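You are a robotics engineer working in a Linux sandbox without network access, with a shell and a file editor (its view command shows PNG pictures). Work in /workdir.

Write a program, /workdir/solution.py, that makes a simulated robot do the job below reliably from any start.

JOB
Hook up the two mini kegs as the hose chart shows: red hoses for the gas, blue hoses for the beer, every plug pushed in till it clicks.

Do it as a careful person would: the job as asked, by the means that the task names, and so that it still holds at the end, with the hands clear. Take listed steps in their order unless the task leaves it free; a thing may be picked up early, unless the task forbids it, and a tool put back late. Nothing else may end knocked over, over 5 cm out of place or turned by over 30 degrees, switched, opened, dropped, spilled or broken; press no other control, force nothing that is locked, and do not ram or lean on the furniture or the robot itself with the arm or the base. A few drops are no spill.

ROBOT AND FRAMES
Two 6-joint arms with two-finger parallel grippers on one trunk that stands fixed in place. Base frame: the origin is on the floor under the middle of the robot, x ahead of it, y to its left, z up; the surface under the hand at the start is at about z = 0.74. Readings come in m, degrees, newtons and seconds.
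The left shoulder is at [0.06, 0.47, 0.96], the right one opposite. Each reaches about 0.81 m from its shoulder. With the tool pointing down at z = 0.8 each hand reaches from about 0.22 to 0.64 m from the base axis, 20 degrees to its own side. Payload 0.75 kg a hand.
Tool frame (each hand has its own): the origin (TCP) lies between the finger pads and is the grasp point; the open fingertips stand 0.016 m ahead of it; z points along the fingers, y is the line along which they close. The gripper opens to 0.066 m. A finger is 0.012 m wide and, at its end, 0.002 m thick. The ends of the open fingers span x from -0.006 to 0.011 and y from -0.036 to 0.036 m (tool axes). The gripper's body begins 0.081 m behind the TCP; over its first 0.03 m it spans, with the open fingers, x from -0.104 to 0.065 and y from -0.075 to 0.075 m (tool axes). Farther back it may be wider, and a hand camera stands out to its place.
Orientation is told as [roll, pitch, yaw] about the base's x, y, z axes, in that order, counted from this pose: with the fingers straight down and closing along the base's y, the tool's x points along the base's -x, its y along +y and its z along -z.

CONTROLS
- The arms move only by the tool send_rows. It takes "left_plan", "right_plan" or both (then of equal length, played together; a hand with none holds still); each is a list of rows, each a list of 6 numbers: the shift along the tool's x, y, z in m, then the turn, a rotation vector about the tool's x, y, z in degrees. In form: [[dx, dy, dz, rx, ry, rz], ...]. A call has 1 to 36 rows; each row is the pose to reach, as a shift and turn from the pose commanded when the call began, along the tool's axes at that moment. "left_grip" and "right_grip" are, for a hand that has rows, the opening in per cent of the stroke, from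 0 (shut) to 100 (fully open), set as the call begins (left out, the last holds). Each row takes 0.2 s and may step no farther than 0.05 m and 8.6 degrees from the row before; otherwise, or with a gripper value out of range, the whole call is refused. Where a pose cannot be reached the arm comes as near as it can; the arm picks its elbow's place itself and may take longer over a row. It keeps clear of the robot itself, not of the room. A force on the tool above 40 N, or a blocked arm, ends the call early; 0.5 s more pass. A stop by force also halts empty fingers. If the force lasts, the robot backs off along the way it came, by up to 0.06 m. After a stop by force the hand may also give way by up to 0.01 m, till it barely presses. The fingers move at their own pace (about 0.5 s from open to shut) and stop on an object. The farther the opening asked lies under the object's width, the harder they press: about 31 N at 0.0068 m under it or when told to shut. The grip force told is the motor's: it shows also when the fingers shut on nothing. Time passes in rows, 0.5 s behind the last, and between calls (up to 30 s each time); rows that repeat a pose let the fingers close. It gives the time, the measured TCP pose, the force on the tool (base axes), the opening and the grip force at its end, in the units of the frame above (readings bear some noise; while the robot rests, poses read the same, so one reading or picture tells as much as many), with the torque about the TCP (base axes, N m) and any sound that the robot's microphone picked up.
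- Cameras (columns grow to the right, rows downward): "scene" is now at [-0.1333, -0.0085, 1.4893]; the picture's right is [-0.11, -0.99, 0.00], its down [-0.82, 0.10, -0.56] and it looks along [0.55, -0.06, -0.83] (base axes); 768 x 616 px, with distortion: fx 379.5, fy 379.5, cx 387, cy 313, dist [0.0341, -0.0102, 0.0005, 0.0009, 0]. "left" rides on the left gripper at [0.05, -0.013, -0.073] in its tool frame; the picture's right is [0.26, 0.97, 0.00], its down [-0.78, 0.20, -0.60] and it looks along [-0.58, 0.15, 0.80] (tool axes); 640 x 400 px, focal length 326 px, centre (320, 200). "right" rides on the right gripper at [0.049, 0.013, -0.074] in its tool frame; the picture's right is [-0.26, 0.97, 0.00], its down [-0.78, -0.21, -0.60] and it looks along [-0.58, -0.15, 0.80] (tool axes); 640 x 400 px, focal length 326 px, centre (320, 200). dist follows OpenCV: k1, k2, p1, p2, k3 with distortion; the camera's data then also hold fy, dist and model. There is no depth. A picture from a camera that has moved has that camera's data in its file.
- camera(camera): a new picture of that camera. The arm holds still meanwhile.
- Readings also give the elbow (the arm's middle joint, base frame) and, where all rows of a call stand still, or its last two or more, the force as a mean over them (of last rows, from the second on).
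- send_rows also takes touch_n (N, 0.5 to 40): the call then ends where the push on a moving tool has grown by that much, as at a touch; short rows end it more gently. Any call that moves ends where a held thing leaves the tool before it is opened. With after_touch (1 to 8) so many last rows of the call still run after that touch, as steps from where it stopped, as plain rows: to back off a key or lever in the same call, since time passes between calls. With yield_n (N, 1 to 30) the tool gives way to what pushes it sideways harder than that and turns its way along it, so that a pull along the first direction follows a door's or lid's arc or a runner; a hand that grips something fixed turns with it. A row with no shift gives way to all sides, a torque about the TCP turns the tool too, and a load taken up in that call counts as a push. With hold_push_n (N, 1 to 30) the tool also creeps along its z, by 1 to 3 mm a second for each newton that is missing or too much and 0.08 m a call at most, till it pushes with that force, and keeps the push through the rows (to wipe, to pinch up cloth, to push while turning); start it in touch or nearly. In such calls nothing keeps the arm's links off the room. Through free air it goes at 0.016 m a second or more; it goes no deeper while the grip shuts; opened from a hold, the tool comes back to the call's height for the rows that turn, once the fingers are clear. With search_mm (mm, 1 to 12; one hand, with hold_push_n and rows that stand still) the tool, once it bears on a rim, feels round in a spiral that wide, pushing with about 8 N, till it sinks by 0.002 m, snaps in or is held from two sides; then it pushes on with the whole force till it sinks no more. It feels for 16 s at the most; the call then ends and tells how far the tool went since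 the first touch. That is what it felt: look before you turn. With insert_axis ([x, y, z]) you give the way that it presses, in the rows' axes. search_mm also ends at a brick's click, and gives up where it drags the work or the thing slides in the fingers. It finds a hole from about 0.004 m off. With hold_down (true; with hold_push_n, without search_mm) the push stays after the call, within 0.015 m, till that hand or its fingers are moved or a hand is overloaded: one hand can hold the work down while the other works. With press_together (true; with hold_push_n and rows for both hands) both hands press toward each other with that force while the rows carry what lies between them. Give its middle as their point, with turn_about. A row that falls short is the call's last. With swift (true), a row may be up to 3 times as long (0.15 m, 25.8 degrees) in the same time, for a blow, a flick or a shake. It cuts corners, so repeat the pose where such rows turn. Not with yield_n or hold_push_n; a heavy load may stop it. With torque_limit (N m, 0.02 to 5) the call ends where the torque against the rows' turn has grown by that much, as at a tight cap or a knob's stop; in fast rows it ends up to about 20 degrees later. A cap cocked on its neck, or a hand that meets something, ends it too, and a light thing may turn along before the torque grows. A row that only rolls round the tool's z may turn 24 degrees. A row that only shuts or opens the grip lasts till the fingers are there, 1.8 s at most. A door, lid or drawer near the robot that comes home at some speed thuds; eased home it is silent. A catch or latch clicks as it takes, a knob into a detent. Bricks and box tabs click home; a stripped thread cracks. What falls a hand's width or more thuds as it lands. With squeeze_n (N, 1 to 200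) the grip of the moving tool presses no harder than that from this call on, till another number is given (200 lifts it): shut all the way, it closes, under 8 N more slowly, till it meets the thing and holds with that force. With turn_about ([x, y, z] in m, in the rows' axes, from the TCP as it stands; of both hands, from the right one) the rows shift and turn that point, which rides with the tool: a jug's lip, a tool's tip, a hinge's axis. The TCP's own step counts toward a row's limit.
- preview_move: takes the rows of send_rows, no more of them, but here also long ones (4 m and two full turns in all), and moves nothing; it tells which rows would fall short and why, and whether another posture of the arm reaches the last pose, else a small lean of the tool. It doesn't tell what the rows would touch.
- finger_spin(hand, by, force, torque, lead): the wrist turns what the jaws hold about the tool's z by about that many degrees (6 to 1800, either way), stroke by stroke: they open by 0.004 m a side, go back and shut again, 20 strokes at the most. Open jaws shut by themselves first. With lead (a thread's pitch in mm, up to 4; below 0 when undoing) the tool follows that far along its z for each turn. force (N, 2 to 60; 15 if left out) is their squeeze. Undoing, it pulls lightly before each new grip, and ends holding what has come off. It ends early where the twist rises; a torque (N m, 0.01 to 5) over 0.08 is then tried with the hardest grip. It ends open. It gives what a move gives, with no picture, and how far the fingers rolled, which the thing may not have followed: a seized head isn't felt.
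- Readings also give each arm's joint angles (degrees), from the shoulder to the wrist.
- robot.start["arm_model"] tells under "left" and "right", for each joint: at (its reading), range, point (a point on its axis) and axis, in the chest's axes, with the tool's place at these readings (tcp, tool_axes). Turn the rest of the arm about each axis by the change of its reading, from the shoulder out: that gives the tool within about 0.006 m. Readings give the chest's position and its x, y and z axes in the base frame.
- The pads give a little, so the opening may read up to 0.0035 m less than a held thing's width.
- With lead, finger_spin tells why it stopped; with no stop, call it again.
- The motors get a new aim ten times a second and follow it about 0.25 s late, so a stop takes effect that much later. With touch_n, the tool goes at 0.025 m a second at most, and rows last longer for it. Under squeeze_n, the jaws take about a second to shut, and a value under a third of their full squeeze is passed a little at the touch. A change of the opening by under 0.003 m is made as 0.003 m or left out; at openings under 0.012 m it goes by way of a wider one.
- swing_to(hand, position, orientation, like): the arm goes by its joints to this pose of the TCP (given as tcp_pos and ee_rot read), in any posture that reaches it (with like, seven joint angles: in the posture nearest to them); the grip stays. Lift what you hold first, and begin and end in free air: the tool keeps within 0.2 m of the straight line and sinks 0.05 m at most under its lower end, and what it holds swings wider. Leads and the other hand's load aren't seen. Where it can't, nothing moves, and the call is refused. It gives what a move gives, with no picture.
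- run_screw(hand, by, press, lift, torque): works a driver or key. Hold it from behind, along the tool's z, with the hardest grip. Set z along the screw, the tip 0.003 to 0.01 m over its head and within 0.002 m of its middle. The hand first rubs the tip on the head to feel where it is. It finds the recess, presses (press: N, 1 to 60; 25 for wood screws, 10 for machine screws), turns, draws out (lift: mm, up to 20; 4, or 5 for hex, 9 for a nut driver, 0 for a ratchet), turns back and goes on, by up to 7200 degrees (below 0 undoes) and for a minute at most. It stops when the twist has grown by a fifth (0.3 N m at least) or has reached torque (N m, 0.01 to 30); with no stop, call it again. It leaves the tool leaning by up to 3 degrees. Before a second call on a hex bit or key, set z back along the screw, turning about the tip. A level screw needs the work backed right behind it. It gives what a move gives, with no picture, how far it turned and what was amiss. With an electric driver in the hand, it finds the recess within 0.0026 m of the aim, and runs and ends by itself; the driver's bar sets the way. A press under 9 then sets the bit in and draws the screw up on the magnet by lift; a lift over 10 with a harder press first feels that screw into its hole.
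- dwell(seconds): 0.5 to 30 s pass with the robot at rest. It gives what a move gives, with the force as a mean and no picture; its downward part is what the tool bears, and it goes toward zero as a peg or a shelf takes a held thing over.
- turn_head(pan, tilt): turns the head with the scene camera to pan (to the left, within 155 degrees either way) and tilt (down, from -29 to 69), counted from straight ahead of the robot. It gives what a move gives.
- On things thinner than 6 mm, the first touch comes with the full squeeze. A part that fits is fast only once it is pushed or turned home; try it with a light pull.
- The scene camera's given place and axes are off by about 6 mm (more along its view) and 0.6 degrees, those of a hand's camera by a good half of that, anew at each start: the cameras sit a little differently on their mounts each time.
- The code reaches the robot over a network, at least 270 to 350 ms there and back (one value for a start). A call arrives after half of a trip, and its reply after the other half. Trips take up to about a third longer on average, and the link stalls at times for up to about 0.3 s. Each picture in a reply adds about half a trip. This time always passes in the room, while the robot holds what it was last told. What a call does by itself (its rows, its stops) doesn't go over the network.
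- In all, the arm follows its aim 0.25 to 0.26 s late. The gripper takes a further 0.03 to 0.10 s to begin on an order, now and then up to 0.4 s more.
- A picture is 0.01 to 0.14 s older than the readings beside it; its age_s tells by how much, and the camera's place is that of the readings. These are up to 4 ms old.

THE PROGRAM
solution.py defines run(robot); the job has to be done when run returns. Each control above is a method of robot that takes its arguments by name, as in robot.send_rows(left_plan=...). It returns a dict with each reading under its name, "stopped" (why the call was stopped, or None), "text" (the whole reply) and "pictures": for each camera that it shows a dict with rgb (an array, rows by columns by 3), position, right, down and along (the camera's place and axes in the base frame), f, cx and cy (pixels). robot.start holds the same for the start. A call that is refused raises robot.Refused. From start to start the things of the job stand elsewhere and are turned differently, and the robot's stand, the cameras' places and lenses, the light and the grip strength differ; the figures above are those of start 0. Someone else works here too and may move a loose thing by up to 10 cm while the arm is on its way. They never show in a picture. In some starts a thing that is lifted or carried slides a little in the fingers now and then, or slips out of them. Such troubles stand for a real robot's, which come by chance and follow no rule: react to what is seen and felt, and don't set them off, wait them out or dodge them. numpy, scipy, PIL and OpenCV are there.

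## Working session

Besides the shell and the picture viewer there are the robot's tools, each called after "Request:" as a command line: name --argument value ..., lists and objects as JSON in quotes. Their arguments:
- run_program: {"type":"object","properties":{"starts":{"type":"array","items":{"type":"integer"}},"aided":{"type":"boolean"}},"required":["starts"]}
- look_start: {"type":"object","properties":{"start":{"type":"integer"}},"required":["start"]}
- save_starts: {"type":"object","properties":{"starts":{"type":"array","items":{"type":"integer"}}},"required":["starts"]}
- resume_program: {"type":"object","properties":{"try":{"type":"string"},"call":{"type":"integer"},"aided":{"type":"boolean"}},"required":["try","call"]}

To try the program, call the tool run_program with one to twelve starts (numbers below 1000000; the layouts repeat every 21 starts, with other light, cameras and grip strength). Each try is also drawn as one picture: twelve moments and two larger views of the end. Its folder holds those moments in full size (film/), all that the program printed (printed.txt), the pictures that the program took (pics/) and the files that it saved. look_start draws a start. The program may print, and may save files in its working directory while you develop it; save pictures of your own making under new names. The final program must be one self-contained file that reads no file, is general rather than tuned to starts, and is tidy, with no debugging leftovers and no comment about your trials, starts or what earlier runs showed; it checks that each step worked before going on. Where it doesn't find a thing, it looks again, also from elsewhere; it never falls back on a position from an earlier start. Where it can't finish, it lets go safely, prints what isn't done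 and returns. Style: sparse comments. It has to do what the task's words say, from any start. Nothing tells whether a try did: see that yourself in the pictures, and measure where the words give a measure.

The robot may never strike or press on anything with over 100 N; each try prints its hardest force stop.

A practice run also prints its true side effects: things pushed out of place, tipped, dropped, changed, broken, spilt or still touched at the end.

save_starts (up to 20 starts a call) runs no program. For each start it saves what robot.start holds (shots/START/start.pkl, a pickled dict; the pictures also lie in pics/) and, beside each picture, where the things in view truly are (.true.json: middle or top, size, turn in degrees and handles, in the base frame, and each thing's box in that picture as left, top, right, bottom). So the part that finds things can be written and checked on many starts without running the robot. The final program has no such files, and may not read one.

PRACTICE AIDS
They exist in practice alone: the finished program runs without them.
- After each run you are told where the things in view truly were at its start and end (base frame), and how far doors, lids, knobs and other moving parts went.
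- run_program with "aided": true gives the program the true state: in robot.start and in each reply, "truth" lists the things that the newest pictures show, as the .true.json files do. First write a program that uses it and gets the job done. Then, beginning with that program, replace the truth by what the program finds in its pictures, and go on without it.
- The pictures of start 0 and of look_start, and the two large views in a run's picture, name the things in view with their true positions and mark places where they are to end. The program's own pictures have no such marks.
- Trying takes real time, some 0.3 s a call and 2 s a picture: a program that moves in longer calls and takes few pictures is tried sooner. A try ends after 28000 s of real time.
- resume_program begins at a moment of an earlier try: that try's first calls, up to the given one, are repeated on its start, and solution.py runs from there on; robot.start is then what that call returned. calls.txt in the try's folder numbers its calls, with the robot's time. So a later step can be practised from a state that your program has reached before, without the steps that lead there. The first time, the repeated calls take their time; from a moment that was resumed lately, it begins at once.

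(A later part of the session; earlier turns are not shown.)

```bash
cd /workdir/dev; sed -n 1,470p p_job.py
```

```text
# ---------------------------------------------------------------- the job

PARK = np.array([0.25, 0.45, 1.1])
KEG_LEEWAY = 0.035
HEAD_POSES = ((0, 48), (-14, 56), (14, 56), (0, 40))
AIM_OFFSETS = 0.001 * np.array([(-0.7, 0), (0.7, 0), (-2.2, 0), (-0.7, 1.6), (-0.7, -1.6)])


class Job:
    def __init__(self, robot):
        self.robot, self.state = robot, robot.start
        self.arms = [Arm(self, 'left'), Arm(self, 'right')]
        self.clicks = self.drags = 0
        self.sockets, self.mounts, self.filled = {}, {}, set()
        self.arm = self.held = self.colour = None
        self.tried, self.doubts, self.rests, self.rested, self.pitch = [], [], [], [], PITCH
        self.shift, self.expected = np.zeros(3), np.zeros(3)

    def call(self, name, **arguments):
        try:
            reply = getattr(self.robot, name)(**arguments)
        except self.robot.Refused as refusal:
            raise Trouble(f'{name} was refused: {refusal}') from None
        self.clicks += any(word in str(reply.get('heard')) for word in ('snap', 'click'))
        self.state = {**self.state, **reply}
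        if reply.get('heard'): self.log('heard', name, reply['heard'])  #D
        return reply

    def log(self, *what):  #D
        print('%3d %4d' % (self.robot.n, self.state['clock']), *[np.round(w, 3) if isinstance(w, (float, np.floating)) else w for w in what])  #D
  #D
    def true_plug(self, p):  #D
        return [(t['centre'], t['tilt']) for t in self.truth or [] if 'plug' in t['name'] and norm(np.array(t['centre']) - p) < 0.04]  #D
  #D
    def spy(self, camera='scene', colour=None):  #D
        reply = self.robot.spy(camera)  #D
        if reply: self.log('  spy', camera, [(t['centre'], t['tilt'], t['yaw']) for t in reply.get('truth') or [] if t['name'] == f'{self.colour} plug' and t['centre'][2] > 0.751 or not self.colour and t['name'].endswith('keg')])  #D
  #D
    def look(self, camera):
        reply = self.call('camera', camera=camera)
        self.truth = reply.get('truth')  #D
        return View(reply['pictures'][camera], self.mounts.get(camera, np.zeros(3)))

    def room(self, arm, hose=None):
        hoses = [hose_beads(seated(self.sockets[a]), seated(self.sockets[b]))
                 for _, a, b in HOSES if a in self.filled and b in self.filled]
        if hose is not None:
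            hoses.append(hose_beads(*[Part(end.centre - self.shift, end.axis) for end in hose]))
        return Room(arm, equipment_beads(self.sockets, self.filled), hoses, self.shift)

    def anchored(self, anchor, plug):
        return None if anchor is None else (seated(self.sockets[anchor] + self.shift), plug)

    # Moving about

    def travel(self, arm, pose, hose=None, grip=None, low=False):
        room, cost = self.room(arm, hose), np.inf
        if self.held is not None:
            cost, path = room.route(carry_path(arm.pose, self.held, pose), low)
        if not np.isfinite(cost):
            if self.held is not None: self.log('carry by joints')  #D
            cost, path = room.route(arm.sweep(*pose), low)
        self.log('travel', arm.side, pose[0], 'cost', cost, 'gap', min(room.gap(room.hard, *x) for x in path))  #D
        arm.trace(path, grip)

    def park(self, arm):
        pose = PARK * [1, arm.left, 1], TOOL_DOWN
        if self.sockets and norm(arm.pose[0] - pose[0]) > 0.05:
            try:
                self.travel(arm, pose)
            except Trouble:
                self.slip_out(arm)
                raise
        if not arm.aim_known or norm(arm.pose[0] - pose[0]) > 0.05:
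            arm.swing(*pose)

    def back_away(self, arm, opening, distance=0.07):
        self.held = None
        arm.relax()
        arm.grip(opening)
        p, R = arm.pose
        ways = [distance * (0.3 * UP - R[:, 2]), -0.03 * R[:, 2], 0.05 * UP, 0.02 * UP]
        arm.nudge(p + next((way for way in ways if np.isfinite(arm.strain(p + way, R))), 0), R, 0.012)
        self.arm = None

    def slip_out(self, arm):
        """Tips the hand forward and draws it back, so that a loop of hose slides off the lump on its back."""
        p, R = arm.pose
        room, azimuth = self.room(arm), bearing(np.cross(R[:, 1], UP))
        options = []
        for dip, back, up in itertools.product((105, 90, 75, 60), (0.12, 0.08, 0.04), (-0.03, 0, 0.03)):
            tipped = facing(azimuth, np.radians(dip))
            start = p + R @ LUMP - tipped @ LUMP + up * UP
            poses = (start, tipped), (start - back * level(azimuth), tipped)
            path = between((p, R), poses[0], 0.02, 6) + between(*poses, 0.025, 6)
            cost = sum(room.cost(*pose, 0.04) for pose in poses) + 100 * max(0, BENCH + 0.08 - start[2])
            options.append((cost + (105 - dip) / 15 - 30 * back + 25 * up, path))
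        for cost, path in sorted(options, key=first):
            if cost < 10 and all(np.isfinite(arm.strain(*pose)) for pose in path):
                self.log('slip out', cost, path[-1][0], path[-1][1][:, 2])  #D
                arm.trace(path)
                return

    # Finding things

    def calibrate(self, arm):
        """Finds where the hand's camera truly sits, from two pictures of the open fingers that agree."""
        fits = []
        for aside in (0.33, 0.45, 0.25, 0.39):
            arm.swing(PARK * [1, aside / PARK[1] * arm.left, 1], TOOL_DOWN)
            if arm.reading('grip_width') < 0.06:
                arm.grip(100)
            view = self.look(arm.side)
            fits.append(fit_mount(view, *arm.pose, arm.reading('grip_width')))
            self.log('mount', arm.side, fits[-1][0] * 1000, fits[-1][1])  #D
            if any(norm(fits[-1][0] - mount) < 0.0015 for mount, _ in fits[:-1]):
                break
        self.mounts[arm.side] = max(fits, key=lambda fit: fit[1])[0]
        arm.eye = arm.eye + view.R @ self.mounts[arm.side] @ arm.pose[1]

    def survey(self):
        for pan, tilt in HEAD_POSES:
            self.call('turn_head', pan=pan, tilt=tilt)
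            view = self.look('scene')
            sockets, scores = find_sockets(view)
            self.log('survey', np.round(scores, 2), *[v[:2] for v in sockets.values()])  #D
            if (np.array(scores) > [0.2, 0.15, 0.08, 0.4, 0.4]).all():
                self.sockets = sockets
                return view
        raise Trouble('the sockets were not found')

    def overviews(self):
        """Pictures of the bench from one head pose after another. The kegs stand loose, so they are followed."""
        for i, (pan, tilt) in enumerate(HEAD_POSES):
            if norm(np.subtract(self.state['head pan, tilt'], (pan, tilt))) > 2:
                self.call('turn_head', pan=pan, tilt=tilt)
            view = self.look('scene')
            kegs = find_kegs(view, self.sockets['splitter IN'], self.sockets['tap PALE'])
            for (gas, beer, score), names in zip(kegs, (SOCKETS[4:6], SOCKETS[6:8])):
                moved = max(norm(gas - self.sockets[names[0]]), norm(beer - self.sockets[names[1]]))
                if i == 0 and score > 0.45 and moved > 0.012 + 0.012 * len(self.filled & set(names)):
                    self.log('KEG MOVED', names, moved, gas, beer)  #D
                    self.sockets.update(zip(names, (gas, beer)))
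            yield view

    def bench_plugs(self, view, colour=None):
        return find_bench_plugs(view, colour or self.colour, self.sockets['splitter IN'][0] + 0.03)

    def free_end(self, view, plugs, anchor):
        """Which of the plugs is the loose one of the hose that sits in the anchor socket, if any."""
        start = self.sockets[anchor] + 0.02 * UP
        edge = level_grid((0.235, 0.236), (-0.75, 0.75), BENCH + 0.01, 0.006)[0]
        plugs = [plug for plug in plugs if norm(plug.centre - start) < HOSE_LENGTH + 0.05]
        gaps = gaps_from(view, self.colour, start, [*(plug.centre for plug in plugs), *edge])
        gaps = np.minimum(gaps - min(gaps.min(), 0.06 + gaps.min() / 2), 0.16) / 0.04
        options = [(min(gaps[len(plugs):].min() + 2, 6.5), None)]
        for doubt, plug in zip(gaps, plugs):
            doubt += 10 * max(0, 0.95 - plug.score) + max(0, 0.2 - norm((plug.centre - start)[:2])) / 0.04
            doubt += min(norm(plug.centre - self.expected) / 0.08, 2)
            doubt += max((weight * np.clip(1.6 - norm(plug.centre - place) / 0.01, 0, 1)
                          for weight, place in self.doubts), default=0)
            options.append((doubt, plug))
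        self.log('free end', [(p and p.centre[:2].round(3).tolist(), p and round(p.score, 1), round(float(d), 1)) for d, p in options], self.expected)  #D
        return min(options, key=first)[1]

    def tries_at(self, plug, arm):
        return sum(norm(plug.centre - place) < 0.02 and other is arm for place, other in self.tried)

    def sight_plug(self, arm, guess, searches, others=()):
        """The plug near the guess, unless it is rather one of the others. Each search is (radius, spread of axis)."""
        def miss(fit, plug):
            return norm(fit.centre - plug.centre) + angle(fit.axis, plug.axis) / 4000

        view, found = self.look(arm.side), []
        for radius, sd_axis in searches:
            found += [fit for fit in find_plugs(view, self.colour, *guess[:2], radius, sd_axis)
                      if fit.score > 0.5 and norm(fit.centre - guess.centre) < 1.5 * radius + 0.005
                      and all(miss(fit, guess) < miss(fit, other) for other in others)]
            if any(fit.score > 0.65 for fit in found):
                break
        self.log('  sight', [(f.centre.round(3).tolist(), f.axis.round(2).tolist(), round(f.score, 2)) for f in found], self.true_plug(guess.centre))  #D
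        return max(found, default=None, key=lambda fit: fit.score - 0.1 * miss(fit, guess) / radius)

    def check_hold(self, arm):
        """Looks how the plug sits in the fingers, and returns the picture."""
        view, (p, R) = self.look(arm.side), arm.pose
        if not 0.011 < arm.reading('grip_width') < 0.0205:
            raise Trouble('the fingers do not hold a plug')
        fit = fit_held(view, self.colour, p + R @ self.held.centre, R @ self.held.axis, R[:, 1])
        if fit.score > 0.5:
            self.held = Part((fit.centre - p) @ R, fit.axis @ R, fit.score)
        else:
            self.held = self.held._replace(score=(self.held.score + fit.score) / 2)
        self.log('  held', (self.held.centre * 1000).round(1), 'pitch %.1f side %.1f' % (held_pitch(self.held), np.degrees(self.held.axis[1])), fit.score, arm.reading('grip_width'), self.true_plug(p))  #D
        return view

    def need_good_hold(self):
        held = self.held
        placed = 26 < held_pitch(held) < 56 and 0.012 < jutting(held) < 0.028 and bite(held) > 0.003
        if held.score < 0.42 or not placed:
            raise Trouble('the plug sits badly in the fingers')

    def sight_socket(self, arm, name, azimuth, far_end):
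        """The socket's ring, told from its neighbours by the pattern that they make together."""
        colour = {socket: colour for colour, *ends in HOSES for socket in ends}
        others = [place - self.sockets[name] for other, place in self.sockets.items()
                  if other != name and other not in self.filled and colour[other] == self.colour]
        guess, room = self.sockets[name] + self.shift, self.room(arm)
        towards = (far_end - guess)[1] * arm.left > 0
        sightings = []
        for view in (0, 1, 3, 2) if towards else (1, 0, 2, 3):
            poses = {turn: lookout(guess, azimuth + turn, arm, view) for turn in np.arange(-4, 5) * 0.2}
            cost, pose = min(((room.cost(*pose) + 6 * turn ** 2, pose) for turn, pose in poses.items()), key=first)
            if cost > 10:
                continue
            # A far end that lies on the bench would swing away if the hand rose much.
            self.travel(arm, pose, low=far_end[2] < BENCH + 0.05)
            rings = [ring for ring in find_rings(self.check_hold(arm), self.colour, guess, UP, 0.1)
                     if ring.score > 0.4 and abs(ring.centre[2] - guess[2]) < 0.035]
            for ring in rings:
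                mates = sum(any(norm(mate.centre - ring.centre - step) < 0.014 for mate in rings) for step in others)
                merit = 3 * ring.score - 0.9 + 0.8 * mates - (norm(ring.centre - guess) / 0.04) ** 2
                sightings.append((merit, ring))
            self.log('  rings', [((r.centre - guess).round(3).tolist(), round(r.score, 2), round(m, 2)) for m, r in sightings])  #D
            merit, ring = max(sightings, key=first, default=(-1, None))
            if merit > 0.4 and ring.score > 0.8:
                break
        merit, ring = max(sightings, key=first, default=(-1, None))
        if merit < 0.3:
            raise Trouble(f'{name} was not seen')
        self.shift = ring.centre - self.sockets[name]
        return ring

    def sight_ring(self, arm, ring, *radii):
        view, found = self.check_hold(arm), []
        self.need_good_hold()
        for radius in radii:
            found += [fit for fit in find_rings(view, self.colour, *ring[:2], radius)
                      if fit.score > 0.45 and norm(fit.centre - ring.centre) < radius + 0.006]
            if any(fit.score > 0.7 for fit in found):
                break
        self.log('  ring', [(r.centre, r.axis.round(3), round(r.score, 2)) for r in sorted(found, key=lambda r: -r.score)][:1])  #D
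        return max(found, key=lambda fit: fit.score, default=None)

    def approach(self, arm, ring, azimuth):
        """Brings the plug over the socket look by look, till the ring is seen where it was expected."""
        room = self.room(arm)
        steep = hold_at(max(held_pitch(self.held), 39))._replace(centre=self.held.centre)
        poses = [peeking(arm, steep, ring, azimuth, 0.024, -0.003, side * 0.02 * arm.left) for side in (1, -1)]
        for cost, pose in sorted(((np.round(room.cost(*pose)), pose) for pose in poses), key=first):
            if cost < 15:
                arm.nudge(*pose)
                seen = self.sight_ring(arm, ring, 0.022)
                if seen is not None and seen.score > 0.6:
                    ring = seen
                    break
        else:
            return None
        for beyond, aside in ((0.005, 0), (0.005, 0), (0, 0.014 * arm.left), (0.008, 0), (0, -0.014 * arm.left)):
            arm.nudge(*peeking(arm, self.held, ring, azimuth, max(0.006 + beyond, 0.009), beyond, aside), 0.01)
            seen = self.sight_ring(arm, ring, 0.007, 0.025)
            if seen is not None:
                settled, ring = norm(seen.centre - ring.centre) < 0.0055 and seen.score > 0.6, seen
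                if settled:
                    return ring
        return None

    # Handling a plug

    def heading(self, arm, plug, anchor):
        """Which way the hand is to face: a little askew where the hose arches, so that the lump passes beside it."""
        own = bearing(plug.axis)
        if anchor is None:
            return own
        curl = wrapped(own - bearing(plug.centre - self.sockets[anchor]))
        askew = own + np.copysign(max(0.12, 0.28 - abs(curl) / 7), curl)
        room = self.room(arm, self.anchored(anchor, plug))
        return min((askew, own), key=lambda way: room.grasp(headed(plug, way), self.pitch)[0] + 4 * (way == own))

    def pick(self, arm, plug, anchor, plugs):
        """Closes in on one of the plugs look by look, grasps it and lifts it."""
        def grasp(*near):
            room = self.room(arm, self.anchored(anchor, plug))
            cost, p, R = room.grasp(headed(plug, heading, 0.42), self.pitch, *near)
            if p is not None: self.log('  grasp', arm.side, 'cost', cost, 'pitch', np.degrees(np.arcsin(plug.axis @ R[:, 2])), 'y_z', R[2, 1], 'skew', np.degrees(wrapped(heading - bearing(plug.axis))))  #D
            if cost > limit:
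                raise Trouble('there is no room to grasp a plug')
            return p, R

        def sighted(*searches):
            seen = self.sight_plug(arm, plug, searches, others)
            if seen is None:
                self.doubts.append((1 + self.tries_at(plug, arm), plug.centre))
                raise Trouble('a plug is not where it was')
            return seen

        limit, heading = min(27 + 8 * self.tries_at(plug, arm), 50), self.heading(arm, plug, anchor)
        self.tried.append((plug.centre, arm))
        others = [other for other in plugs if other.score > 0.85 and norm(other.centre - plug.centre) > 0.012]
        pose, self.arm = grasp(), arm
        self.travel(arm, backed(*pose, 0.1), self.anchored(anchor, plug), grip=100)
        seen = sighted((0.04, 15 if anchor is None else 25), (0.055, 30), (0.055, 90))
        offset = (seen.centre - plug.centre) * [1, 1, 0]
        self.expected = plug.centre
        self.doubts += [(3, other.centre) for other in others]
        plug, self.shift = seen, 0.7 * np.clip(offset, -0.02, 0.02)
        others = [other._replace(centre=other.centre + offset) for other in others]
        heading = self.heading(arm, plug, anchor)
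        pose = grasp()
        if norm(rotvec(pose[1] @ arm.pose[1].T)) > 0.4:
            self.travel(arm, backed(*pose, 0.1), self.anchored(anchor, plug))
            plug = sighted((0.025, 20))
            pose = grasp(pose[1])
        for distance, opening in ((0.05, 70), (0.022, 54), (0.008, 42 if anchor is None else 46)):
            arm.nudge(*backed(*pose, distance), distance / 2 + 0.004, opening)
            plug = sighted((0.013, 12), (0.035, 20))
            if anchor is None:
                heading = bearing(plug.axis)
            pose = grasp(pose[1], 0.3 if distance > 0.03 else 0.06)
        lead = np.zeros(3)
        for look in range(8):
            # The back of the hand may bear on an arching hose and shove its plug ahead.
            arm.nudge(pose[0] + lead, pose[1], 0.008)
            seen = self.sight_plug(arm, plug, ((0.012, 10), (0.04, 20)), others) or plug
            forward = unit(seen.axis * [1, 1, 0])
            slid, plug = (seen.centre - plug.centre) @ forward, seen
            lead = forward * min(slid, 0.015) * (slid > 0.006)
            pose = grasp(pose[1], 0.04)
            if norm(pose[0] - arm.pose[0]) < 0.0028 + 0.0003 * look:
                break
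        p, R = arm.pose
        arm.grip(0)
        self.log('  shut', arm.reading('grip_width') * 1000, (p - pose[0]) @ R * 1000)  #D
        if not 0.0135 < arm.reading('grip_width') < 0.0205:
            raise Trouble('the fingers did not close on the plug alone')
        self.held = Part(GRASP_POINT, unit(plug.axis @ R * [1, 0, 1]), 0.0)
        self.rests.append((12, plug._replace(centre=plug.centre - self.shift)))
        way = np.zeros(3) if anchor is None else unit((self.sockets[anchor] - p) * [1, 1, 0])
        arm.rise(0.06 * UP + 0.01 * way, 0.012)
        self.check_hold(arm)

    def mend_hold(self, arm, anchor):
        """If the plug was taken too square or too shallow, presses it to the bench in a light grip to set it right."""
        if self.held.score > 0.5 and (held_pitch(self.held) < 30 or bite(self.held) < 0.004):
            room, options = self.room(arm), []
            holds = np.linspace([*self.held.centre, held_pitch(self.held)], [*GRASP_POINT, min(self.pitch, 42)], 12)
            for (wait, rest), turn in itertools.product(self.rests, (0, -0.5, 0.5, -1, 1)):
                centre = rest.centre * [1, 1, 0] + (BENCH + 0.009) * UP
                if anchor is not None:
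                    centre += 0.02 * unit((self.sockets[anchor] - centre) * [1, 1, 0])
                poses = [laying(centre, bearing(rest.axis) + turn, hold[3], hold[:3]) for hold in holds]
                cost = sum(room.cost(*poses[i], 0.035, weight=42) for i in (0, -1)) + 5 * norm(centre - arm.pose[0])
                options.append((wait + cost + 2 * abs(abs(turn) - 0.5 * (anchor is not None)), poses))
            cost, poses = min(options, key=first)
            self.log('MEND', cost, poses[-1][0], poses[-1][1][:, 2])  #D
            if cost < 25:
                p, R = poses[0]
                self.travel(arm, (p + 0.05 * UP, R))
                arm.nudge(p - 0.003 * UP, R, 0.007)
                sink = (max(arm.pose[0][2] - p[2], -0.004) - 0.007) * UP
                self.log('  touched', arm.pose[0] - p, arm.reading('wrist_force'))  #D
                arm.grip(0, squeeze=8)
                self.log('  light', arm.reading('grip_width') * 1000, arm.reading('grasp_force'))  #D
                arm.trace([(p + sink, R) for p, R in poses])
                self.log('  pressed', arm.pose[0] - poses[-1][0], arm.reading('wrist_force'))  #D
                arm.grip(0)
                self.log('  firm', arm.reading('grip_width') * 1000, arm.reading('grasp_force'))  #D
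                arm.rise(0.06 * UP, 0.012)
                self.held = hold_at(holds[-1, 3] - 3)._replace(score=0.0)
                self.check_hold(arm)
        self.need_good_hold()

    def stand_up(self, arm, anchor):
        """Raises the plug and tips it towards upright, so that the hand cannot scoop up the hose when it turns."""
        p, R = arm.pose
        room, hose = self.room(arm), -R @ self.held.axis
        way = (p - self.sockets[anchor]) * [1, 1, 0]
        options = []
        for short, radius, height in itertools.product((15, 25, 35, 45), (0.27, 0.24, 0.3), (0.2, 0.15)):
            turn = rot(unit(np.cross(hose, UP)) * np.radians(max(0, angle(hose, UP) - short)))
            tip = self.sockets[anchor] * [1, 1, 0] + min(radius, norm(way)) * unit(way) + (BENCH + height) * UP
            pose = holding(self.held, tip, turn @ R)
            options.append((room.cost(*pose, 0.05) + short / 10 - 10 * height + 10 * abs(radius - 0.27), pose))
        cost, pose = min(options, key=first)
        self.log('stand up', cost, angle(-pose[1] @ self.held.axis, UP))  #D
        if cost < 12:
            self.travel(arm, pose)
            self.spy()  #D

    def plant(self, arm, spot):
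        """Hoists the hose out from among the others, and stands its far plug beyond the spot, to be dragged there."""
        cost, pose = dangling(arm, self.held, spot)
        self.log('plant', cost, spot.centre)  #D
        if pose is None:
            raise Trouble('the far end of the hose cannot be laid out')
        self.travel(arm, hoisting(arm, self.held, arm.pose, pose))
        self.spy()  #D
        self.travel(arm, pose)
        arm.send([arm.aim] * 5)
        self.spy()  #D
        p, R = pose
        steps = [p - 0.09 * UP - back * unit(spot.axis * [1, 1, 0]) for back in (0.08, 0.04, 0)]
        arm.nudge(next((step for step in steps if np.isfinite(arm.strain(step, R))), p), R)
        self.spy()  #D

    def put_down(self, arm):
        arm.relax()
        arm.rise(0.03 * UP, 0.006)
        room, options = self.room(arm), []
        for wait, plug in self.rests:
            wait += 3 * sum(norm(plug.centre - place) < 0.05 for place in self.rested)
            for axis in (plug.axis, unit(plug.axis * [1, 1, 0])):
                cost, _, R = room.grasp(Part(plug.centre, axis), min(held_pitch(self.held), PITCH))
                options.append((wait + cost, R, Part(plug.centre, axis)))
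        cost, R, plug = min(options, key=first)
        self.log('put down', cost, plug.centre)  #D
        if not np.isfinite(cost):
            raise Trouble('there is no room to put the plug down')
        R = turn_onto(R @ self.held.axis, plug.axis) @ R
        p = plug.centre - R @ self.held.centre
        self.expected = plug.centre
        self.rested.append(plug.centre)
        self.travel(arm, (p + 0.07 * UP, R))
        arm.nudge(p + 0.008 * UP, R, 0.01)
        self.back_away(arm, 60)

    def drag(self, view, anchor, spots):
        """Pinches the hose of a plug that cannot be seen or taken, and swings it round to a better place."""
        socket, options = self.sockets[anchor], []
        middle = socket * [1, 1, 0] + (BENCH + 0.03) * UP
        radii, ways = np.arange(0.38, 0.15, -0.025), circle(1, 360)[95:266]
        places = middle + radii[:, None, None] * ways
        gaps = gaps_from(view, self.colour, socket + 0.02 * UP, places.reshape(-1, 3)).reshape(len(radii), -1)
        for i, arm, flip, dip in itertools.product(range(2, len(radii)), self.arms, (0, np.pi), (1.57, 1.1)):
            def pinch(azimuth, radius, height):
                return middle + radius * level(azimuth) + (height - 0.03) * UP, facing(azimuth + flip, dip)

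            room, start = self.room(arm), bearing(ways[gaps[i].argmin()])
            grip = pinch(start, radii[i], 0.022)
            cost = (gaps[i].min() + gaps[i - 2].min() - 2 * gaps.min()) / 0.02 - 25 * radii[i] + 3 * (dip < 1.5)
            cost += room.cost(*grip, weight=30) + 50 * (grip[0][0] < 0.26) + 3 * self.tries_at(Part(grip[0], UP), arm)
            for wait, spot in spots[:8] if cost < 40 else []:
                turn = wrapped(bearing(spot.axis) - start)
                turns = np.linspace(0, turn, 2 + int(abs(turn) / 0.2))
                path = [grip, *(pinch(start + t, radii[i] - 0.03, 0.1) for t in turns)]
                path.append(pinch(start + turn, radii[i] - 0.02, 0.035))
                bother = wait + room.cost(*path[-2]) + room.cost(*path[-1]) + abs(turn) + 20 * max(0, 0.35 - abs(turn))
                options.append((cost + bother, arm, path, spot))
        cost, arm, path, spot = min(options, key=first, default=[np.inf] * 4)
        if gaps.min() > 0.3 or cost > 40:
            raise Trouble('the loose end of a hose was not found')
        self.log('DRAG', arm.side, cost, gaps.min(), path[0][0], path[-1][0])  #D
        self.arm = arm
        self.tried.append((path[0][0], arm))
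        self.travel(arm, backed(*path[0], 0.12), grip=100)
        self.spy(arm.side)  #D
        arm.nudge(*path[0])
        self.spy(arm.side)  #D
        arm.grip(0)
        self.log('  pinched', arm.reading('grip_width'))  #D
        if arm.reading('grip_width') < 0.0005:
            raise Trouble('the fingers missed the hose')
        arm.trace([pose for a, b in zip([arm.pose] + path[1:], path[1:]) for pose in between(a, b, 0.015, 4)])
        self.spy()  #D
        self.expected = spot.centre
        self.back_away(arm, 60)

    def depth(self, arm, ring):
```

```bash
cd /workdir; python3 dev/show.py 047_start53 4 0.6 431-452
```

```text
(no output)
```

View /workdir/v/m.png

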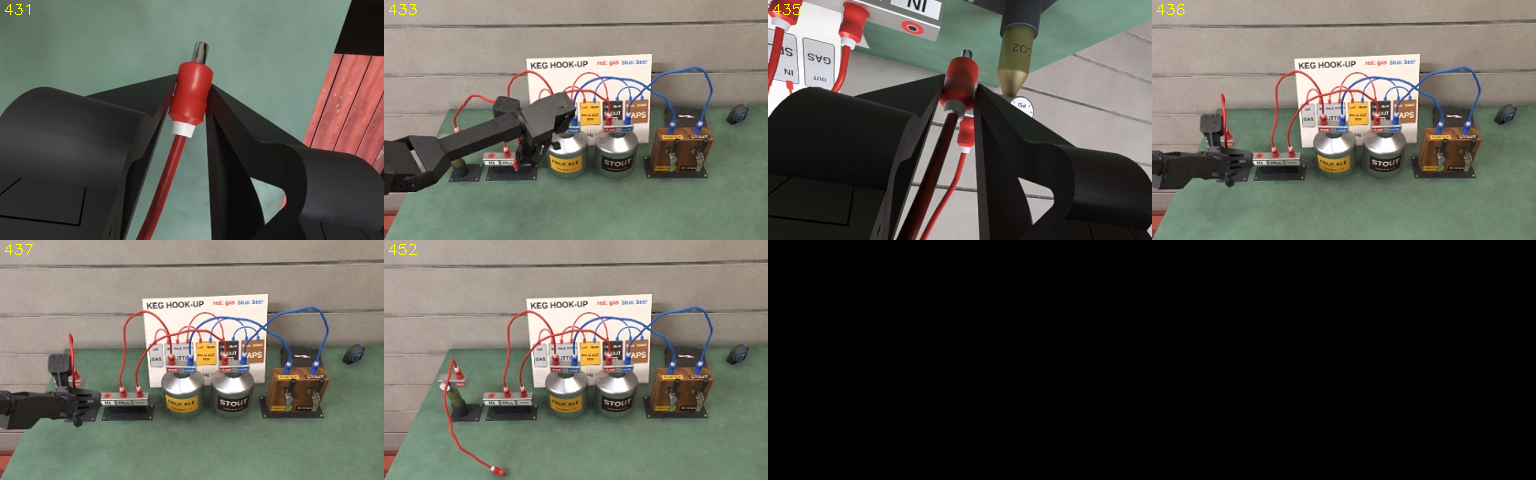

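```bash
cd /workdir/dev; sed -n 470,810p p_job.py
```

```text
    def depth(self, arm, ring):
        p, R = arm.pose
        return (ring.centre - p - R @ tip_of(self.held)) @ ring.axis

    def enter(self, arm, ring, azimuth):
        """Works the tip into the socket as far as the catch, and gives the ring as last seen; None if it fails."""
        def over(height, offset=(0, 0)):
            forward = unit(np.cross(level(azimuth + np.pi / 2), ring.axis))
            tip = ring.centre + height * ring.axis + offset[0] * forward + offset[1] * np.cross(ring.axis, forward)
            return holding(self.held, tip, upright(self.held, azimuth, ring.axis))

        clicks = self.clicks
        for offset in AIM_OFFSETS:
            arm.nudge(*over(0.006, offset), 0.005)
            ring = self.sight_ring(arm, ring, 0.005) or ring
            for height in (0.004, 0.001, -0.002):
                if height < 0: pre = (arm.pose[0] - over(0)[0]) @ rot(UP * azimuth) * 1000  #D
                arm.nudge(*over(height, offset))
            if self.depth(arm, ring) < -0.005:
                self.log('  BLOCKED', self.depth(arm, ring) * 1000)  #D
                break
            arm.press(-ring.axis, 10, 3)
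            self.log('  try', offset * 1000, 'pre', pre.round(1), 'end', ((arm.pose[0] - over(0)[0]) @ rot(UP * azimuth) * 1000).round(1), arm.reading('wrist_force'))  #D
            if 0.0028 < self.depth(arm, ring) < 0.006:
                arm.press(-ring.axis, 13, 2)
            arm.relax()
            self.check_hold(arm)
            self.log('  depth', self.depth(arm, ring) * 1000)  #D
            if 0.0045 < self.depth(arm, ring) < 0.015 or self.clicks > clicks:
                return ring
            arm.rise((0.009 + self.depth(arm, ring)) * ring.axis, 0.003)
        arm.rise(0.03 * ring.axis, 0.006)
        return None

    def straightened(self, arm, ring, azimuth, held):
        """The pose that holds the plug upright, turned about the part of its stem that is in the socket."""
        p, R = arm.pose
        deep = self.depth(arm, ring) / 2
        tip = p + R @ (tip_of(self.held) - deep * self.held.axis) - deep * ring.axis
        return holding(held, tip, upright(held, azimuth, ring.axis))

    def recheck_hold(self, arm):
        """A plug in its socket fits the picture poorly, but its stem cannot have gone far sideways."""
        before = self.held
        self.check_hold(arm)
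        if self.held.score < 0.6 and norm(np.cross(tip_of(self.held) - tip_of(before), before.axis)) > 0.004:
            self.held = before

    def regrip(self, arm, ring, azimuth):
        """Takes a plug that stands in its socket higher up, at the steepest handy angle that the arm can manage."""
        holds = [hold_at(pitch) for pitch in np.arange(self.pitch, 25, -3)]
        holds = [hold._replace(centre=GRASP_POINT + 0.002 * hold.axis) for hold in holds]
        poses = [self.straightened(arm, ring, azimuth, hold) for hold in holds]
        i = np.argmin([arm.strain(*pose) + 2 * i for i, pose in enumerate(poses)])
        arm.grip(40)
        arm.nudge(*poses[i])
        arm.grip(0)
        self.held = holds[i]
        self.recheck_hold(arm)

    def push_home(self, arm, ring, azimuth):
        """Presses the plug in till it clicks, and takes it anew whenever it sits low or askew in the fingers."""
        clicks, leeway = self.clicks, 0.0065
        for force, sway in ((16, 0), (18, 2.5), (20, 4), (24, 2), (24, 4), (28, 3), (28, 5)):
            p, R = pose = self.straightened(arm, ring, azimuth, self.held)
            self.log('  lean', (np.degrees(-arm.pose[1] @ self.held.axis - ring.axis) @ rot(UP * azimuth)).round(1), 'hole', ((p + R @ tip_of(self.held) - ring.centre) @ rot(UP * azimuth) * 1000).round(1))  #D
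            if norm(np.cross(p + R @ tip_of(self.held) - ring.centre, ring.axis)) > leeway:
                raise Trouble('the plug is beside its socket')
            askew = abs(held_pitch(self.held) - self.pitch) > (10 if force > 18 else 16)
            if askew or jutting(self.held) < 0.017 or np.isinf(arm.strain(*pose)):
                self.log('  regrip')  #D
                self.regrip(arm, ring, azimuth)
                pose = self.straightened(arm, ring, azimuth, self.held)
            arm.nudge(*pose)
            p0 = arm.pose[0]  #D
            arm.press(-ring.axis, force, 3, sway)
            self.log('  push', force, ((arm.pose[0] - p0) @ rot(UP * azimuth) * 1000).round(1), arm.reading('wrist_force'))  #D
            if self.clicks > clicks:
                return
            arm.relax()
            self.recheck_hold(arm)
            leeway = 0.012
        raise Trouble('the plug does not click')

    def plug_in(self, arm, name, far_end):
        socket, clicks = self.sockets[name], self.clicks
        dislike = fouling(far_end - socket)
        for _ in range(3):
            self.shift = arm.likely_shift(socket)
            costs = self.room(arm).insertion(socket + self.shift, self.held) + dislike
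            ring = self.sight_socket(arm, name, AZIMUTHS[costs.argmin()], far_end)
            self.spy()  #D
            self.need_good_hold()
            costs = self.room(arm).insertion(ring.centre, self.held) + dislike
            azimuth = AZIMUTHS[costs.argmin()]
            self.log('insert', name, arm.side, 'cost', costs.min(), 'az', np.degrees(azimuth))  #D
            if costs.min() > 25:
                raise Trouble(f'there is no room for the hand at {name}')
            ring = self.approach(arm, ring, azimuth)
            ring = ring and self.enter(arm, ring, azimuth)
            if ring:
                break
            self.log('NOT ENTERED')  #D
            dislike += 3 * np.exp(-((AZIMUTHS - azimuth) / 0.2) ** 2)
        else:
            raise Trouble(f'the plug does not go into {name}')
        self.spy()  #D
        if self.clicks == clicks:
            self.push_home(arm, ring, azimuth)
        self.filled.add(name)
        arm.shifts.append((socket, self.shift))
        self.log('SEATED', name)  #D
        self.back_away(arm, 45, 0.03)
        self.slip_out(arm)
        self.spy()  #D

    # Choosing what to do

    def spots(self, view, socket, partner):
        """Places where the loose end of a hose in this socket could wait, as (cost, plug), best first."""
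        place, goal = self.sockets[socket], self.sockets[partner]
        free = ndimage.distance_transform_edt(cv2.blur(np.maximum(*view.colour.values()), (3, 3)) < 0.3)
        plugs = [plug for colour in view.colour for plug in self.bench_plugs(view, colour) if plug.score > 0.8]
        rooms = [self.room(arm) for arm in self.arms]
        costs = [min(room.best_pitch(goal)[1] + fouling(place - goal)) for room in rooms]
        reach = 0.33 if place[2] > 0.86 else 0.375

        def lying(turn, radius):
            way = -level(np.radians(turn))
            return Part(place * [1, 1, 0] + radius * way + (BENCH + 0.013) * UP, nose_down(way, place))

        options = []
        for turn, radius in itertools.product((-68, -58, -48, -38, -26, 26, 38, 48, 58, 68), (reach, reach - 0.03)):
            plug = lying(turn, radius)
            if not self.sockets['tap STOUT'][1] < plug.centre[1] < self.sockets['regulator OUT'][1] + 0.1:
                continue
            # The plug trails behind the hand, which mostly leaves it nearer to the equipment than planned.
            landings = [lying(turn + np.sign(turn) * miss, radius - 0.015) for miss in (-4, 5, 14)]
            cost = min((cost + np.mean([min(room.grasp(landing)[0], 24) for landing in landings])
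                        for room, cost in zip(rooms, costs) if cost < 20), default=np.inf)
            cost += ((abs(turn) - 50) / 20) ** 2 + 10 * (reach - radius) + max(0, (0.34 - plug.centre[0]) / 0.04) ** 2
            cost += 2 * (plug.axis[1] * (goal - place)[1] < 0 and 'OUT' not in socket + partner)
            clearance = sample(free, view.project(plug.centre[None]))[0] * view.depth(plug.centre) / view.f
            cost += max(0, 1 - clearance / 0.03)
            cost += sum(3 * max(0, 1 - norm(other.centre - plug.centre) / 0.08) for other in plugs)
            options.append((cost, plug))
        return sorted(options, key=first)

    def crowding(self, view, plug):
        """How much hose lies where the fingers would come down beside a plug, or runs close past its tip."""
        def hose_at(along, aside):
            places = plug.centre + np.array(list(itertools.product(along, aside))) @ [plug.axis, side]
            return sample(np.maximum(*view.colour.values()), view.project(places))

        side = unit(np.cross(UP, plug.axis))
        return (hose_at((-0.008, 0, 0.008), (-0.024, -0.019, 0.019, 0.024)).mean()
                + min(0.35, 2 * hose_at((0.027, 0.031), np.arange(-5, 6) * 0.003).max()))

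    def rests_for(self, view, plug, carrier, ways):
        """Places to lay a loose hose's plug down, as (cost, plug): drawn out, and handy for an arm that can go on."""
        tail, rooms = plug.centre - HOSE_LENGTH * plug.axis, {arm: self.room(arm) for arm in self.arms}
        xs = np.arange(0.3, self.sockets['splitter IN'][0] - 0.14, 0.035)
        ys = np.arange(self.sockets['tap STOUT'][1] - 0.08, self.sockets['regulator OUT'][1] + 0.1, 0.04)
        rests = []
        for x, y in itertools.product(xs, ys):
            rest = Part(np.array([x, y, BENCH + 0.009]), level(np.copysign(np.pi / 2, y - tail[1])))
            pose = laying(rest.centre, bearing(rest.axis), PITCH)
            costs = {arm: min(30, room.cost(*pose, 0.05, weight=42)) for arm, room in rooms.items()}
            cost = min(costs[arm] + bother + 4 * (rest.axis[1] * spot.axis[1] > 0) for bother, arm, _, spot in ways)
            cost += 30 * max(0, HOSE_LENGTH + 0.06 - norm(rest.centre - tail)) + 8 * norm(rest.centre - plug.centre)
            rests.append((cost + costs[carrier] / 2 + 8 * self.crowding(view, rest), rest))
        rests.sort(key=first)
        return [(cost - rests[0][0], rest) for cost, rest in rests[:10]]

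    def openings(self, view, ends):
        """The ways to begin with a hose, as (cost, arm, socket, spot for its other end)."""
        for name, partner in (ends, ends[::-1]):
            spots = self.spots(view, name, partner)
            dislike = 2 * ('BEER' in name) + ('splitter' in name)
            for arm in self.arms:
                pitch, reach = self.room(arm).best_pitch(self.sockets[name])
                for wait, spot in spots:
                    cost = wait + dislike + min(reach + fouling(spot.axis))
                    if wait < spots[0][0] + 10 and np.isfinite(cost):
                        yield cost + dangling(arm, hold_at(pitch - 3), spot)[0], arm, name, spot

    def first_end(self, ends):
        """Plugs any loose hose into one of the two sockets, or first moves one to where it is easier to take."""
        for view in self.overviews():
            plugs = [Part(centre, unit(axis * [1, 1, 0]), score) for centre, axis, score in self.bench_plugs(view)]
            grasps = [(self.room(arm).grasp(plug)[0] + 12 * self.crowding(view, plug) + 3 * self.tries_at(plug, arm)
                       + 30 * max(0, 0.95 - plug.score), arm, plug) for arm in self.arms for plug in plugs]
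            easiest = min(grasps, key=first, default=[np.inf])
            if np.isfinite(easiest[0]):
                break
        else:
            raise Trouble(f'no loose {self.colour} hose was found within reach')
        ways = sorted((way for way in self.openings(view, ends) if np.isfinite(way[0])), key=first)
        if not ways:
            raise Trouble(f'neither {ends[0]} nor {ends[1]} can be reached')
        options = [(cost + bother + 5 * (plug.axis[1] * spot.axis[1] > 0), arm, plug, name, spot)
                   for cost, arm, plug in grasps for bother, taker, name, spot in ways
                   if taker is arm and cost < max(easiest[0] + 8, 16)]
        options.append((easiest[0] + ways[0][0] + 20, *easiest[1:], None, None))
        cost, arm, plug, name, spot = min(options, key=first)
        self.log('FIRST', name or 'TIGHT move', arm.side, 'cost', cost, easiest[0], plug.centre, plug.axis, 'spot', spot and spot.centre)  #D
        self.pitch = PITCH if name is None else self.room(arm).best_pitch(self.sockets[name])[0]
        self.rests = self.rests_for(view, plug, arm, ways)
        self.pick(arm, plug, None, plugs)
        if name is None:
            rest = self.rests[0][1]
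            self.plant(arm, Part(rest.centre - HOSE_LENGTH * rest.axis, -rest.axis))
            return
        self.mend_hold(arm, None)
        self.expected, self.doubts = spot.centre, [(7, other.centre) for other in plugs]
        self.plant(arm, spot)
        self.plug_in(arm, name, spot.centre)

    def second_end(self, anchor, name):
        """Plugs in the other end, or moves it first to where an arm that reaches the socket can take it."""
        for view in self.overviews():
            plugs = self.bench_plugs(view)
            plug = self.free_end(view, plugs, anchor)
            if plug is not None:
                break
        self.rests = self.spots(view, anchor, name)[:8]
        options = []
        if plug is not None:
            heading, outward = unit(np.array([plug.axis, plug.centre - self.sockets[anchor]]) * [1, 1, 0])
            way = unit(np.copysign(2, heading @ outward) * heading + outward)
            plug = Part(plug.centre, nose_down(way, self.sockets[anchor]))
            holds = [self.room(arm).best_pitch(self.sockets[name]) for arm in self.arms]
            easiest = min(costs.min() for _, costs in holds)
            for arm, (pitch, costs) in zip(self.arms, holds):
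                cost = self.room(arm, self.anchored(anchor, plug)).grasp(plug, pitch)[0] + 4 * self.tries_at(plug, arm)
                options.append((cost + min(costs.min() - easiest, 9), costs.min() < max(18, easiest + 1), arm, pitch))
        cost, reaches, arm, self.pitch = min(options, key=first, default=(np.inf, False, None, PITCH))
        if plug is not None: self.log('SECOND', name, arm.side, 'cost', cost, reaches, plug.centre)  #D
        if cost > 15 + 5 * self.drags:
            self.drags += 1
            self.drag(view, anchor, self.rests)
            self.doubts += [(4, other.centre) for other in plugs]
            return
        self.pick(arm, plug, anchor, plugs)
        if reaches:
            self.mend_hold(arm, anchor)
            self.stand_up(arm, anchor)
            self.plug_in(arm, name, self.sockets[anchor])

    def clear_hands(self):
        """Lays down what a hand still holds, and parks both arms."""
        for attempt in range(3):
            try:
                if self.held is not None and self.arm.reading('grip_width') > 0.004 and attempt < 2:
                    self.put_down(self.arm)
                elif self.arm is not None:
                    self.back_away(self.arm, 60)
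            except Trouble as trouble:
                print('Trying again:', trouble)
                self.log('TROUBLE in recovery', trouble)  #D
        for arm in self.arms:
            self.park(arm)
        self.shift = np.zeros(3)

    def prepare(self):
        """Finds the sockets, and eases a keg back off any hose that it stands on, as the hose would drag it along."""
        view = self.survey()
        for names in (SOCKETS[4:6], SOCKETS[6:8]):
            keg = home = np.mean([self.sockets[name] for name in names], 0)
            depth = 0.005
            while depth < 0.06 and norm(keg - home) < KEG_LEEWAY - 0.004 and stands_on_hose(view, keg):
                try:
                    self.shove(home, depth)
                except Trouble as trouble:
                    print('Trying again:', trouble)
                    self.log('TROUBLE', trouble)  #D
                self.clear_hands()
                view = self.survey()
                keg = np.mean([self.sockets[name] for name in names], 0)
                depth += min(0.013, KEG_LEEWAY - norm(keg - home))
                self.log('keg', keg - home, stands_on_hose(view, keg))  #D

    def shove(self, keg, depth):
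        """Pushes low on a keg's wall with the open fingertips, this far beyond where the wall stood at first."""
        options = []
        for arm, azimuth, dip in itertools.product(self.arms, (0, -0.15, 0.15, -0.3, 0.3), (0.55, 0.7, 0.85)):
            R = facing(azimuth, dip)
            wall = keg * [1, 1, 0] - 0.06 * level(azimuth) + (BENCH + 0.06) * UP - 0.016 * R[:, 2]
            cost = self.room(arm).cost(wall - 0.05 * level(azimuth), R) + 10 * abs(azimuth) + dip
            options.append((cost, arm, wall, level(azimuth), R))
        cost, arm, wall, way, R = min(options, key=first)
        self.log('SHOVE', arm.side, cost, wall, way, R[:, 2], depth)  #D
        if cost > 12:
            raise Trouble('there is no room to ease a keg off a hose')
        self.arm = arm
        self.travel(arm, (wall - 0.05 * way + 0.05 * UP, R), grip=100)
        arm.nudge(wall - 0.03 * way, R)
        self.spy(arm.side)  #D
        arm.nudge(wall + depth * way, R, 0.003)
        self.log('  shoved', arm.pose[0] - wall, arm.reading('wrist_force'))  #D
        self.spy()  #D
        self.back_away(arm, 100)

    def connect(self, colour, *ends):
        self.colour, self.tried, self.rested, self.drags = colour, [], [], 0
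        for _ in range(14):
            todo = [name for name in ends if name not in self.filled]
            try:
                self.clear_hands()
                if not todo:
                    return
                if len(todo) == 2:
                    self.first_end(ends)
                else:
                    self.second_end(ends[ends[0] == todo[0]], todo[0])
            except Trouble as trouble:
                print('Trying again:', trouble)
                self.log('TROUBLE', trouble)  #D
                self.troubles = getattr(self, 'troubles', 0) + 1  #D
                self.spy()  #D
                if self.troubles >= STOP: raise RuntimeError  #D
        self.clear_hands()
        if not self.filled.issuperset(ends):
            raise Trouble(f'the hose from {ends[0]} to {ends[1]} could not be connected')


def run(robot):
    job = Job(robot)
    try:
        for arm in job.arms:
            job.calibrate(arm)
            job.park(arm)
        job.prepare()
        if STOP == 0: return  #D
        for hose in HOSES:
            job.connect(*hose)
    except Trouble as trouble:
        print('Giving up:', trouble)
    job.look('scene')  #D
    missing = [name for name in SOCKETS if name not in job.filled]
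    print('Not plugged in: ' + ', '.join(missing) if missing else 'All five hoses are plugged in.')
```

```bash
cd /workdir; sed -n 436,452p runs/047_start53/calls.txt | cut -c1-330; ls runs/047_start53 | head; cat dev/p_arm.py
```

```text
436 861.6 s camera
437 862.1 s camera
438 863.8 s send_rows
439 866.2 s send_rows
440 874.8 s send_rows
441 877.8 s send_rows
442 880.0 s send_rows
443 881.4 s send_rows
444 883.8 s send_rows
445 886.3 s send_rows
446 888.9 s send_rows
447 890.5 s send_rows
448 892.2 s send_rows
449 894.8 s send_rows
450 899.6 s send_rows
451 900.6 s swing_to
452 901.0 s camera
calls.txt
film
film.png
pics
printed.txt
solution.py
tape.pkl

# ---------------------------------------------------------------- arms

JOINTS = [0, 1, 3, 4, 5, 6]
STIFFNESS = np.array([160.0, 220.0, 370.0, 35.0, 105.0, 12.0])
# Degrees to each joint's end, and to a straight elbow and wrist: the least, the ample, and how much they matter.
STRAIN = np.array([[2, 1.5, 2, 20, 2, 4, 16, 9], [10, 5, 5, 40, 10, 14, 50, 30], [3, 3, 3, 3, 3, 3, 7, 3]])


def between(a, b, step, degrees):
    """Even steps from one pose to another."""
    shift, turn = b[0] - a[0], rotvec(b[1] @ a[1].T)
    n = int(max(norm(shift) / step, np.degrees(norm(turn)) / degrees)) + 1
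    return [(a[0] + shift * t, rot(turn * t) @ a[1]) for t in np.arange(1, n + 1) / n]


class Arm:
    """Kinematics and motion of one arm. It keeps track of the pose that was last commanded."""

    def __init__(self, job, side):
        self.job, self.side = job, side
        start = job.robot.start
        model = start['arm_model'][side]
        at = np.radians(model['at'])[JOINTS]
        self.range = np.radians(model['range'])[JOINTS]
        points = np.array(model['point'])[JOINTS] + start['chest position']
        axes = unit(model['axis'])[JOINTS]
        tcp = np.array(model['tcp']) + start['chest position']
        self.shoulder = points[1]
        upper, fore = points[2] - points[1], points[4] - points[2]
        self.lengths = norm(upper), norm(fore), norm(tcp - points[4])
        out = unit((points[4] - points[1]) * [1, 1, 0])
        side_axis = np.cross(UP, out)
        self.signs = np.sign([axes[0] @ UP, axes[1] @ side_axis, axes[2] @ side_axis, axes[3] @ fore,
                              axes[4] @ side_axis, axes[5] @ (tcp - points[4])])
        self.zero = np.zeros(6)
        self.zero = at - self.joints_for(tcp, Rotation.from_matrix(np.transpose(model['tool_axes'])).as_matrix())
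        self.aim, self.aim_known, self.shifts = self.pose, False, []
        self.left = 1 if side == 'left' else -1
        self.eye = (start['pictures'][side]['position'] - self.pose[0]) @ self.pose[1]

    def chain(self, q):
        """Joint places, joint axes and the tool's pose."""
        a = (q - self.zero) * self.signs
        X, Y = np.eye(3)[:2]
        base = rot(UP * a[0])
        upper = base @ rot(Y * a[1])
        fore = upper @ rot(Y * a[2])
        roll = fore @ rot(X * a[3])
        hand = roll @ rot(Y * a[4]) @ rot(X * a[5])
        elbow = self.shoulder + upper[:, 0] * self.lengths[0]
        wrist = elbow + fore[:, 0] * self.lengths[1]
        places = np.array([self.shoulder, self.shoulder, elbow, wrist, wrist, wrist])
        axes = np.array([UP, base[:, 1], base[:, 1], fore[:, 0], roll[:, 1], hand[:, 0]]) * self.signs[:, None]
        return places, axes, wrist + hand[:, 0] * self.lengths[2], hand[:, ::-1] * [-1, 1, 1]

    def pose_for(self, q):
        return self.chain(q)[2:]

    def joints_for(self, p, R):
        """The elbow-up, wrist-down solution, or None out of reach."""
        l1, l2, l3 = self.lengths
        w = p - R[:, 2] * l3 - self.shoulder
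        d = norm(w)
        if not 0.1 < d < l1 + l2:
            return None
        yaw = np.arctan2(w[1], w[0])
        lift = -np.arctan2(w[2], np.hypot(w[0], w[1])) - np.arccos((l1 * l1 + d * d - l2 * l2) / (2 * l1 * d))
        bend = np.pi - np.arccos((l1 * l1 + l2 * l2 - d * d) / (2 * l1 * l2))
        M = (rot(UP * yaw) @ rot([0, lift + bend, 0])).T @ (R * [-1, 1, 1])[:, ::-1]
        wrist = np.arctan2(M[1, 0], -M[2, 0]), np.arccos(np.clip(M[0, 0], -1, 1)), np.arctan2(M[0, 1], M[0, 2])
        return np.r_[yaw, lift, bend, wrist] * self.signs + self.zero

    def jacobian(self, q):
        places, axes, p, _ = self.chain(q)
        return np.cross(axes, p - places).T

    def likely_shift(self, place):
        """How far off this arm's readings put things near a place, going by the sockets that it has reached."""
        weights = np.array([np.exp(-(norm(socket - place) / 0.13) ** 2) for socket, _ in self.shifts])
        return weights @ np.reshape([shift for _, shift in self.shifts], (-1, 3)) / (weights.sum() + 0.15)

    def reading(self, name):
        return self.job.state[f'{self.side}_{name}']

    @property
    def pose(self):
        turn = Rotation.from_euler('xyz', self.reading('ee_rot'), degrees=True).as_matrix()
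        return np.array(self.reading('tcp_pos'), float), turn @ TOOL_DOWN

    @property
    def q(self):
        q = self.joints_for(*self.pose)
        return np.radians(self.reading('joint angles'))[JOINTS] if q is None else q

    def slack(self, q):
        """Middle and half width of the band in which a joint's aim can move while friction holds the joint."""
        reach = norm((self.pose_for(q)[0] - self.shoulder)[:2])
        middle = np.array([0, -2.6 * reach, -0.35, 0, 0, 0]) * self.signs
        return np.radians(middle), np.radians([0.17, 0.25 + 1.5 * reach, 0.42, 0.22, 0.3, 0.22])

    def strain(self, p, R):
        """How awkward a pose is: 0 well within reach, infinite out of it."""
        q = self.joints_for(p, R)
        if q is None:
            return np.inf
        spare = np.degrees(np.r_[np.minimum(q - self.range[:, 0], self.range[:, 1] - q), (q - self.zero)[[2, 4]]])
        least, ample, weight = STRAIN
        return np.inf if (spare < least).any() else weight @ np.clip((ample - spare) / (ample - least), 0, 1) ** 2

    def swing(self, p, R):
        orientation = Rotation.from_matrix(R @ TOOL_DOWN).as_euler('xyz', degrees=True)
        reply = self.job.call('swing_to', hand=self.side, position=list(p), orientation=list(orientation))
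        self.aim, self.aim_known = (np.array(p, float), R), not reply['stopped']

    def send(self, aims, grip=None, **options):
        aims = [pose for a, b in zip([self.aim] + aims, aims) for pose in between(a, b, 0.048, 8.3)]
        for i in range(0, len(aims), 36):
            p0, R0 = self.aim
            rows = [[*R0.T @ (p - p0), *np.degrees(rotvec(R0.T @ R))] for p, R in aims[i:i + 36]]
            order = {f'{self.side}_plan': rows}
            if grip is not None:
                order[f'{self.side}_grip'] = grip
            reply = self.job.call('send_rows', **order, **options)
            self.aim = aims[i:i + 36][-1]
            stop = reply['stopped'] or next((reply[key] for key in reply if 'out of reach' in key), None)
            if stop:
                self.aim, self.aim_known = self.pose, False
                raise Trouble(f'the {self.side} arm was stopped: {stop}')

    def grip(self, opening, squeeze=200):
        self.send([self.aim] * 3, opening, squeeze_n=squeeze)

    def solve(self, p, R):
        q = self.joints_for(p, R)
        if q is None:
            raise Trouble(f"a place is out of the {self.side} arm's reach")
        return q

    def trace(self, poses, grip=None):
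        """Moves through the poses, leading each joint's aim past the friction that holds the joint back."""
        q, aims = self.q, []
        lead = self.solve(*self.aim) - q
        for pose in poses:
            goal = self.solve(*pose)
            middle, half = self.slack(goal)
            share = np.clip(np.abs(goal - q) / np.radians(0.06), 0, 1)
            lead = lead + share * (middle + half * np.sign(goal - q) - lead)
            aims.append(self.pose_for(goal + lead))
            q = goal
        self.send(aims + aims[-1:] * 2, grip)

    def nudge(self, p, R, step=0.02, grip=None):
        self.trace(between(self.pose, (p, R), step, 4), grip)

    def rise(self, way, step):
        """Moves that way, and also towards the shoulder if the arm is at full stretch."""
        p, R = self.pose
        goals = [p + way + share * norm(way) * unit(self.shoulder - p) for share in (0, 0.3, 0.6, 1)]
        self.nudge(next((goal for goal in goals if self.joints_for(goal, R) is not None), p), R, step)

    def sweep(self, p, R):
        """The poses on a straight line of the joints from here to there."""
        a, b = self.q, self.solve(p, R)
        n = int(max(norm(p - self.pose[0]) / 0.025, np.degrees(np.abs(b - a).max()) / 5)) + 1
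        return [self.pose_for(a + (b - a) * t) for t in np.arange(1, n + 1) / n]

    def press(self, down, force, turns, sway=0):
        """Pushes along a direction while a small sideways force and a lean circle round, so that nothing wedges."""
        q, (p, R) = self.q, self.pose
        middle, half = self.slack(q)
        sink = self.solve(p + 0.002 * down, R) - q
        friction = middle + 0.5 * half * np.clip(sink / np.radians(0.1), -1, 1)
        phi = np.arange(8 * turns + 1)[:, None] * np.pi / 4
        a, b = across(down)
        ways = np.clip(np.minimum(1.5 * phi / phi[-1], phi[::-1]), 0, 1) * (np.cos(phi) * a + np.sin(phi) * b)
        aims = []
        for way in ways:
            lean = rot(np.cross(way, down) * np.radians(sway))
            goal = self.joints_for(p + 0.022 * down - lean @ (0.02 * down), lean @ R)
            goal = q + sink if goal is None else goal
            aims.append(self.pose_for(goal + friction + (force * down + 3.5 * way) @ self.jacobian(q) / STIFFNESS))
        self.send(aims)

    def relax(self):
        rest = self.pose_for(self.q + self.slack(self.q)[0])
        self.send(between(self.aim, rest, 0.01, 4) + [rest] * 2)
```

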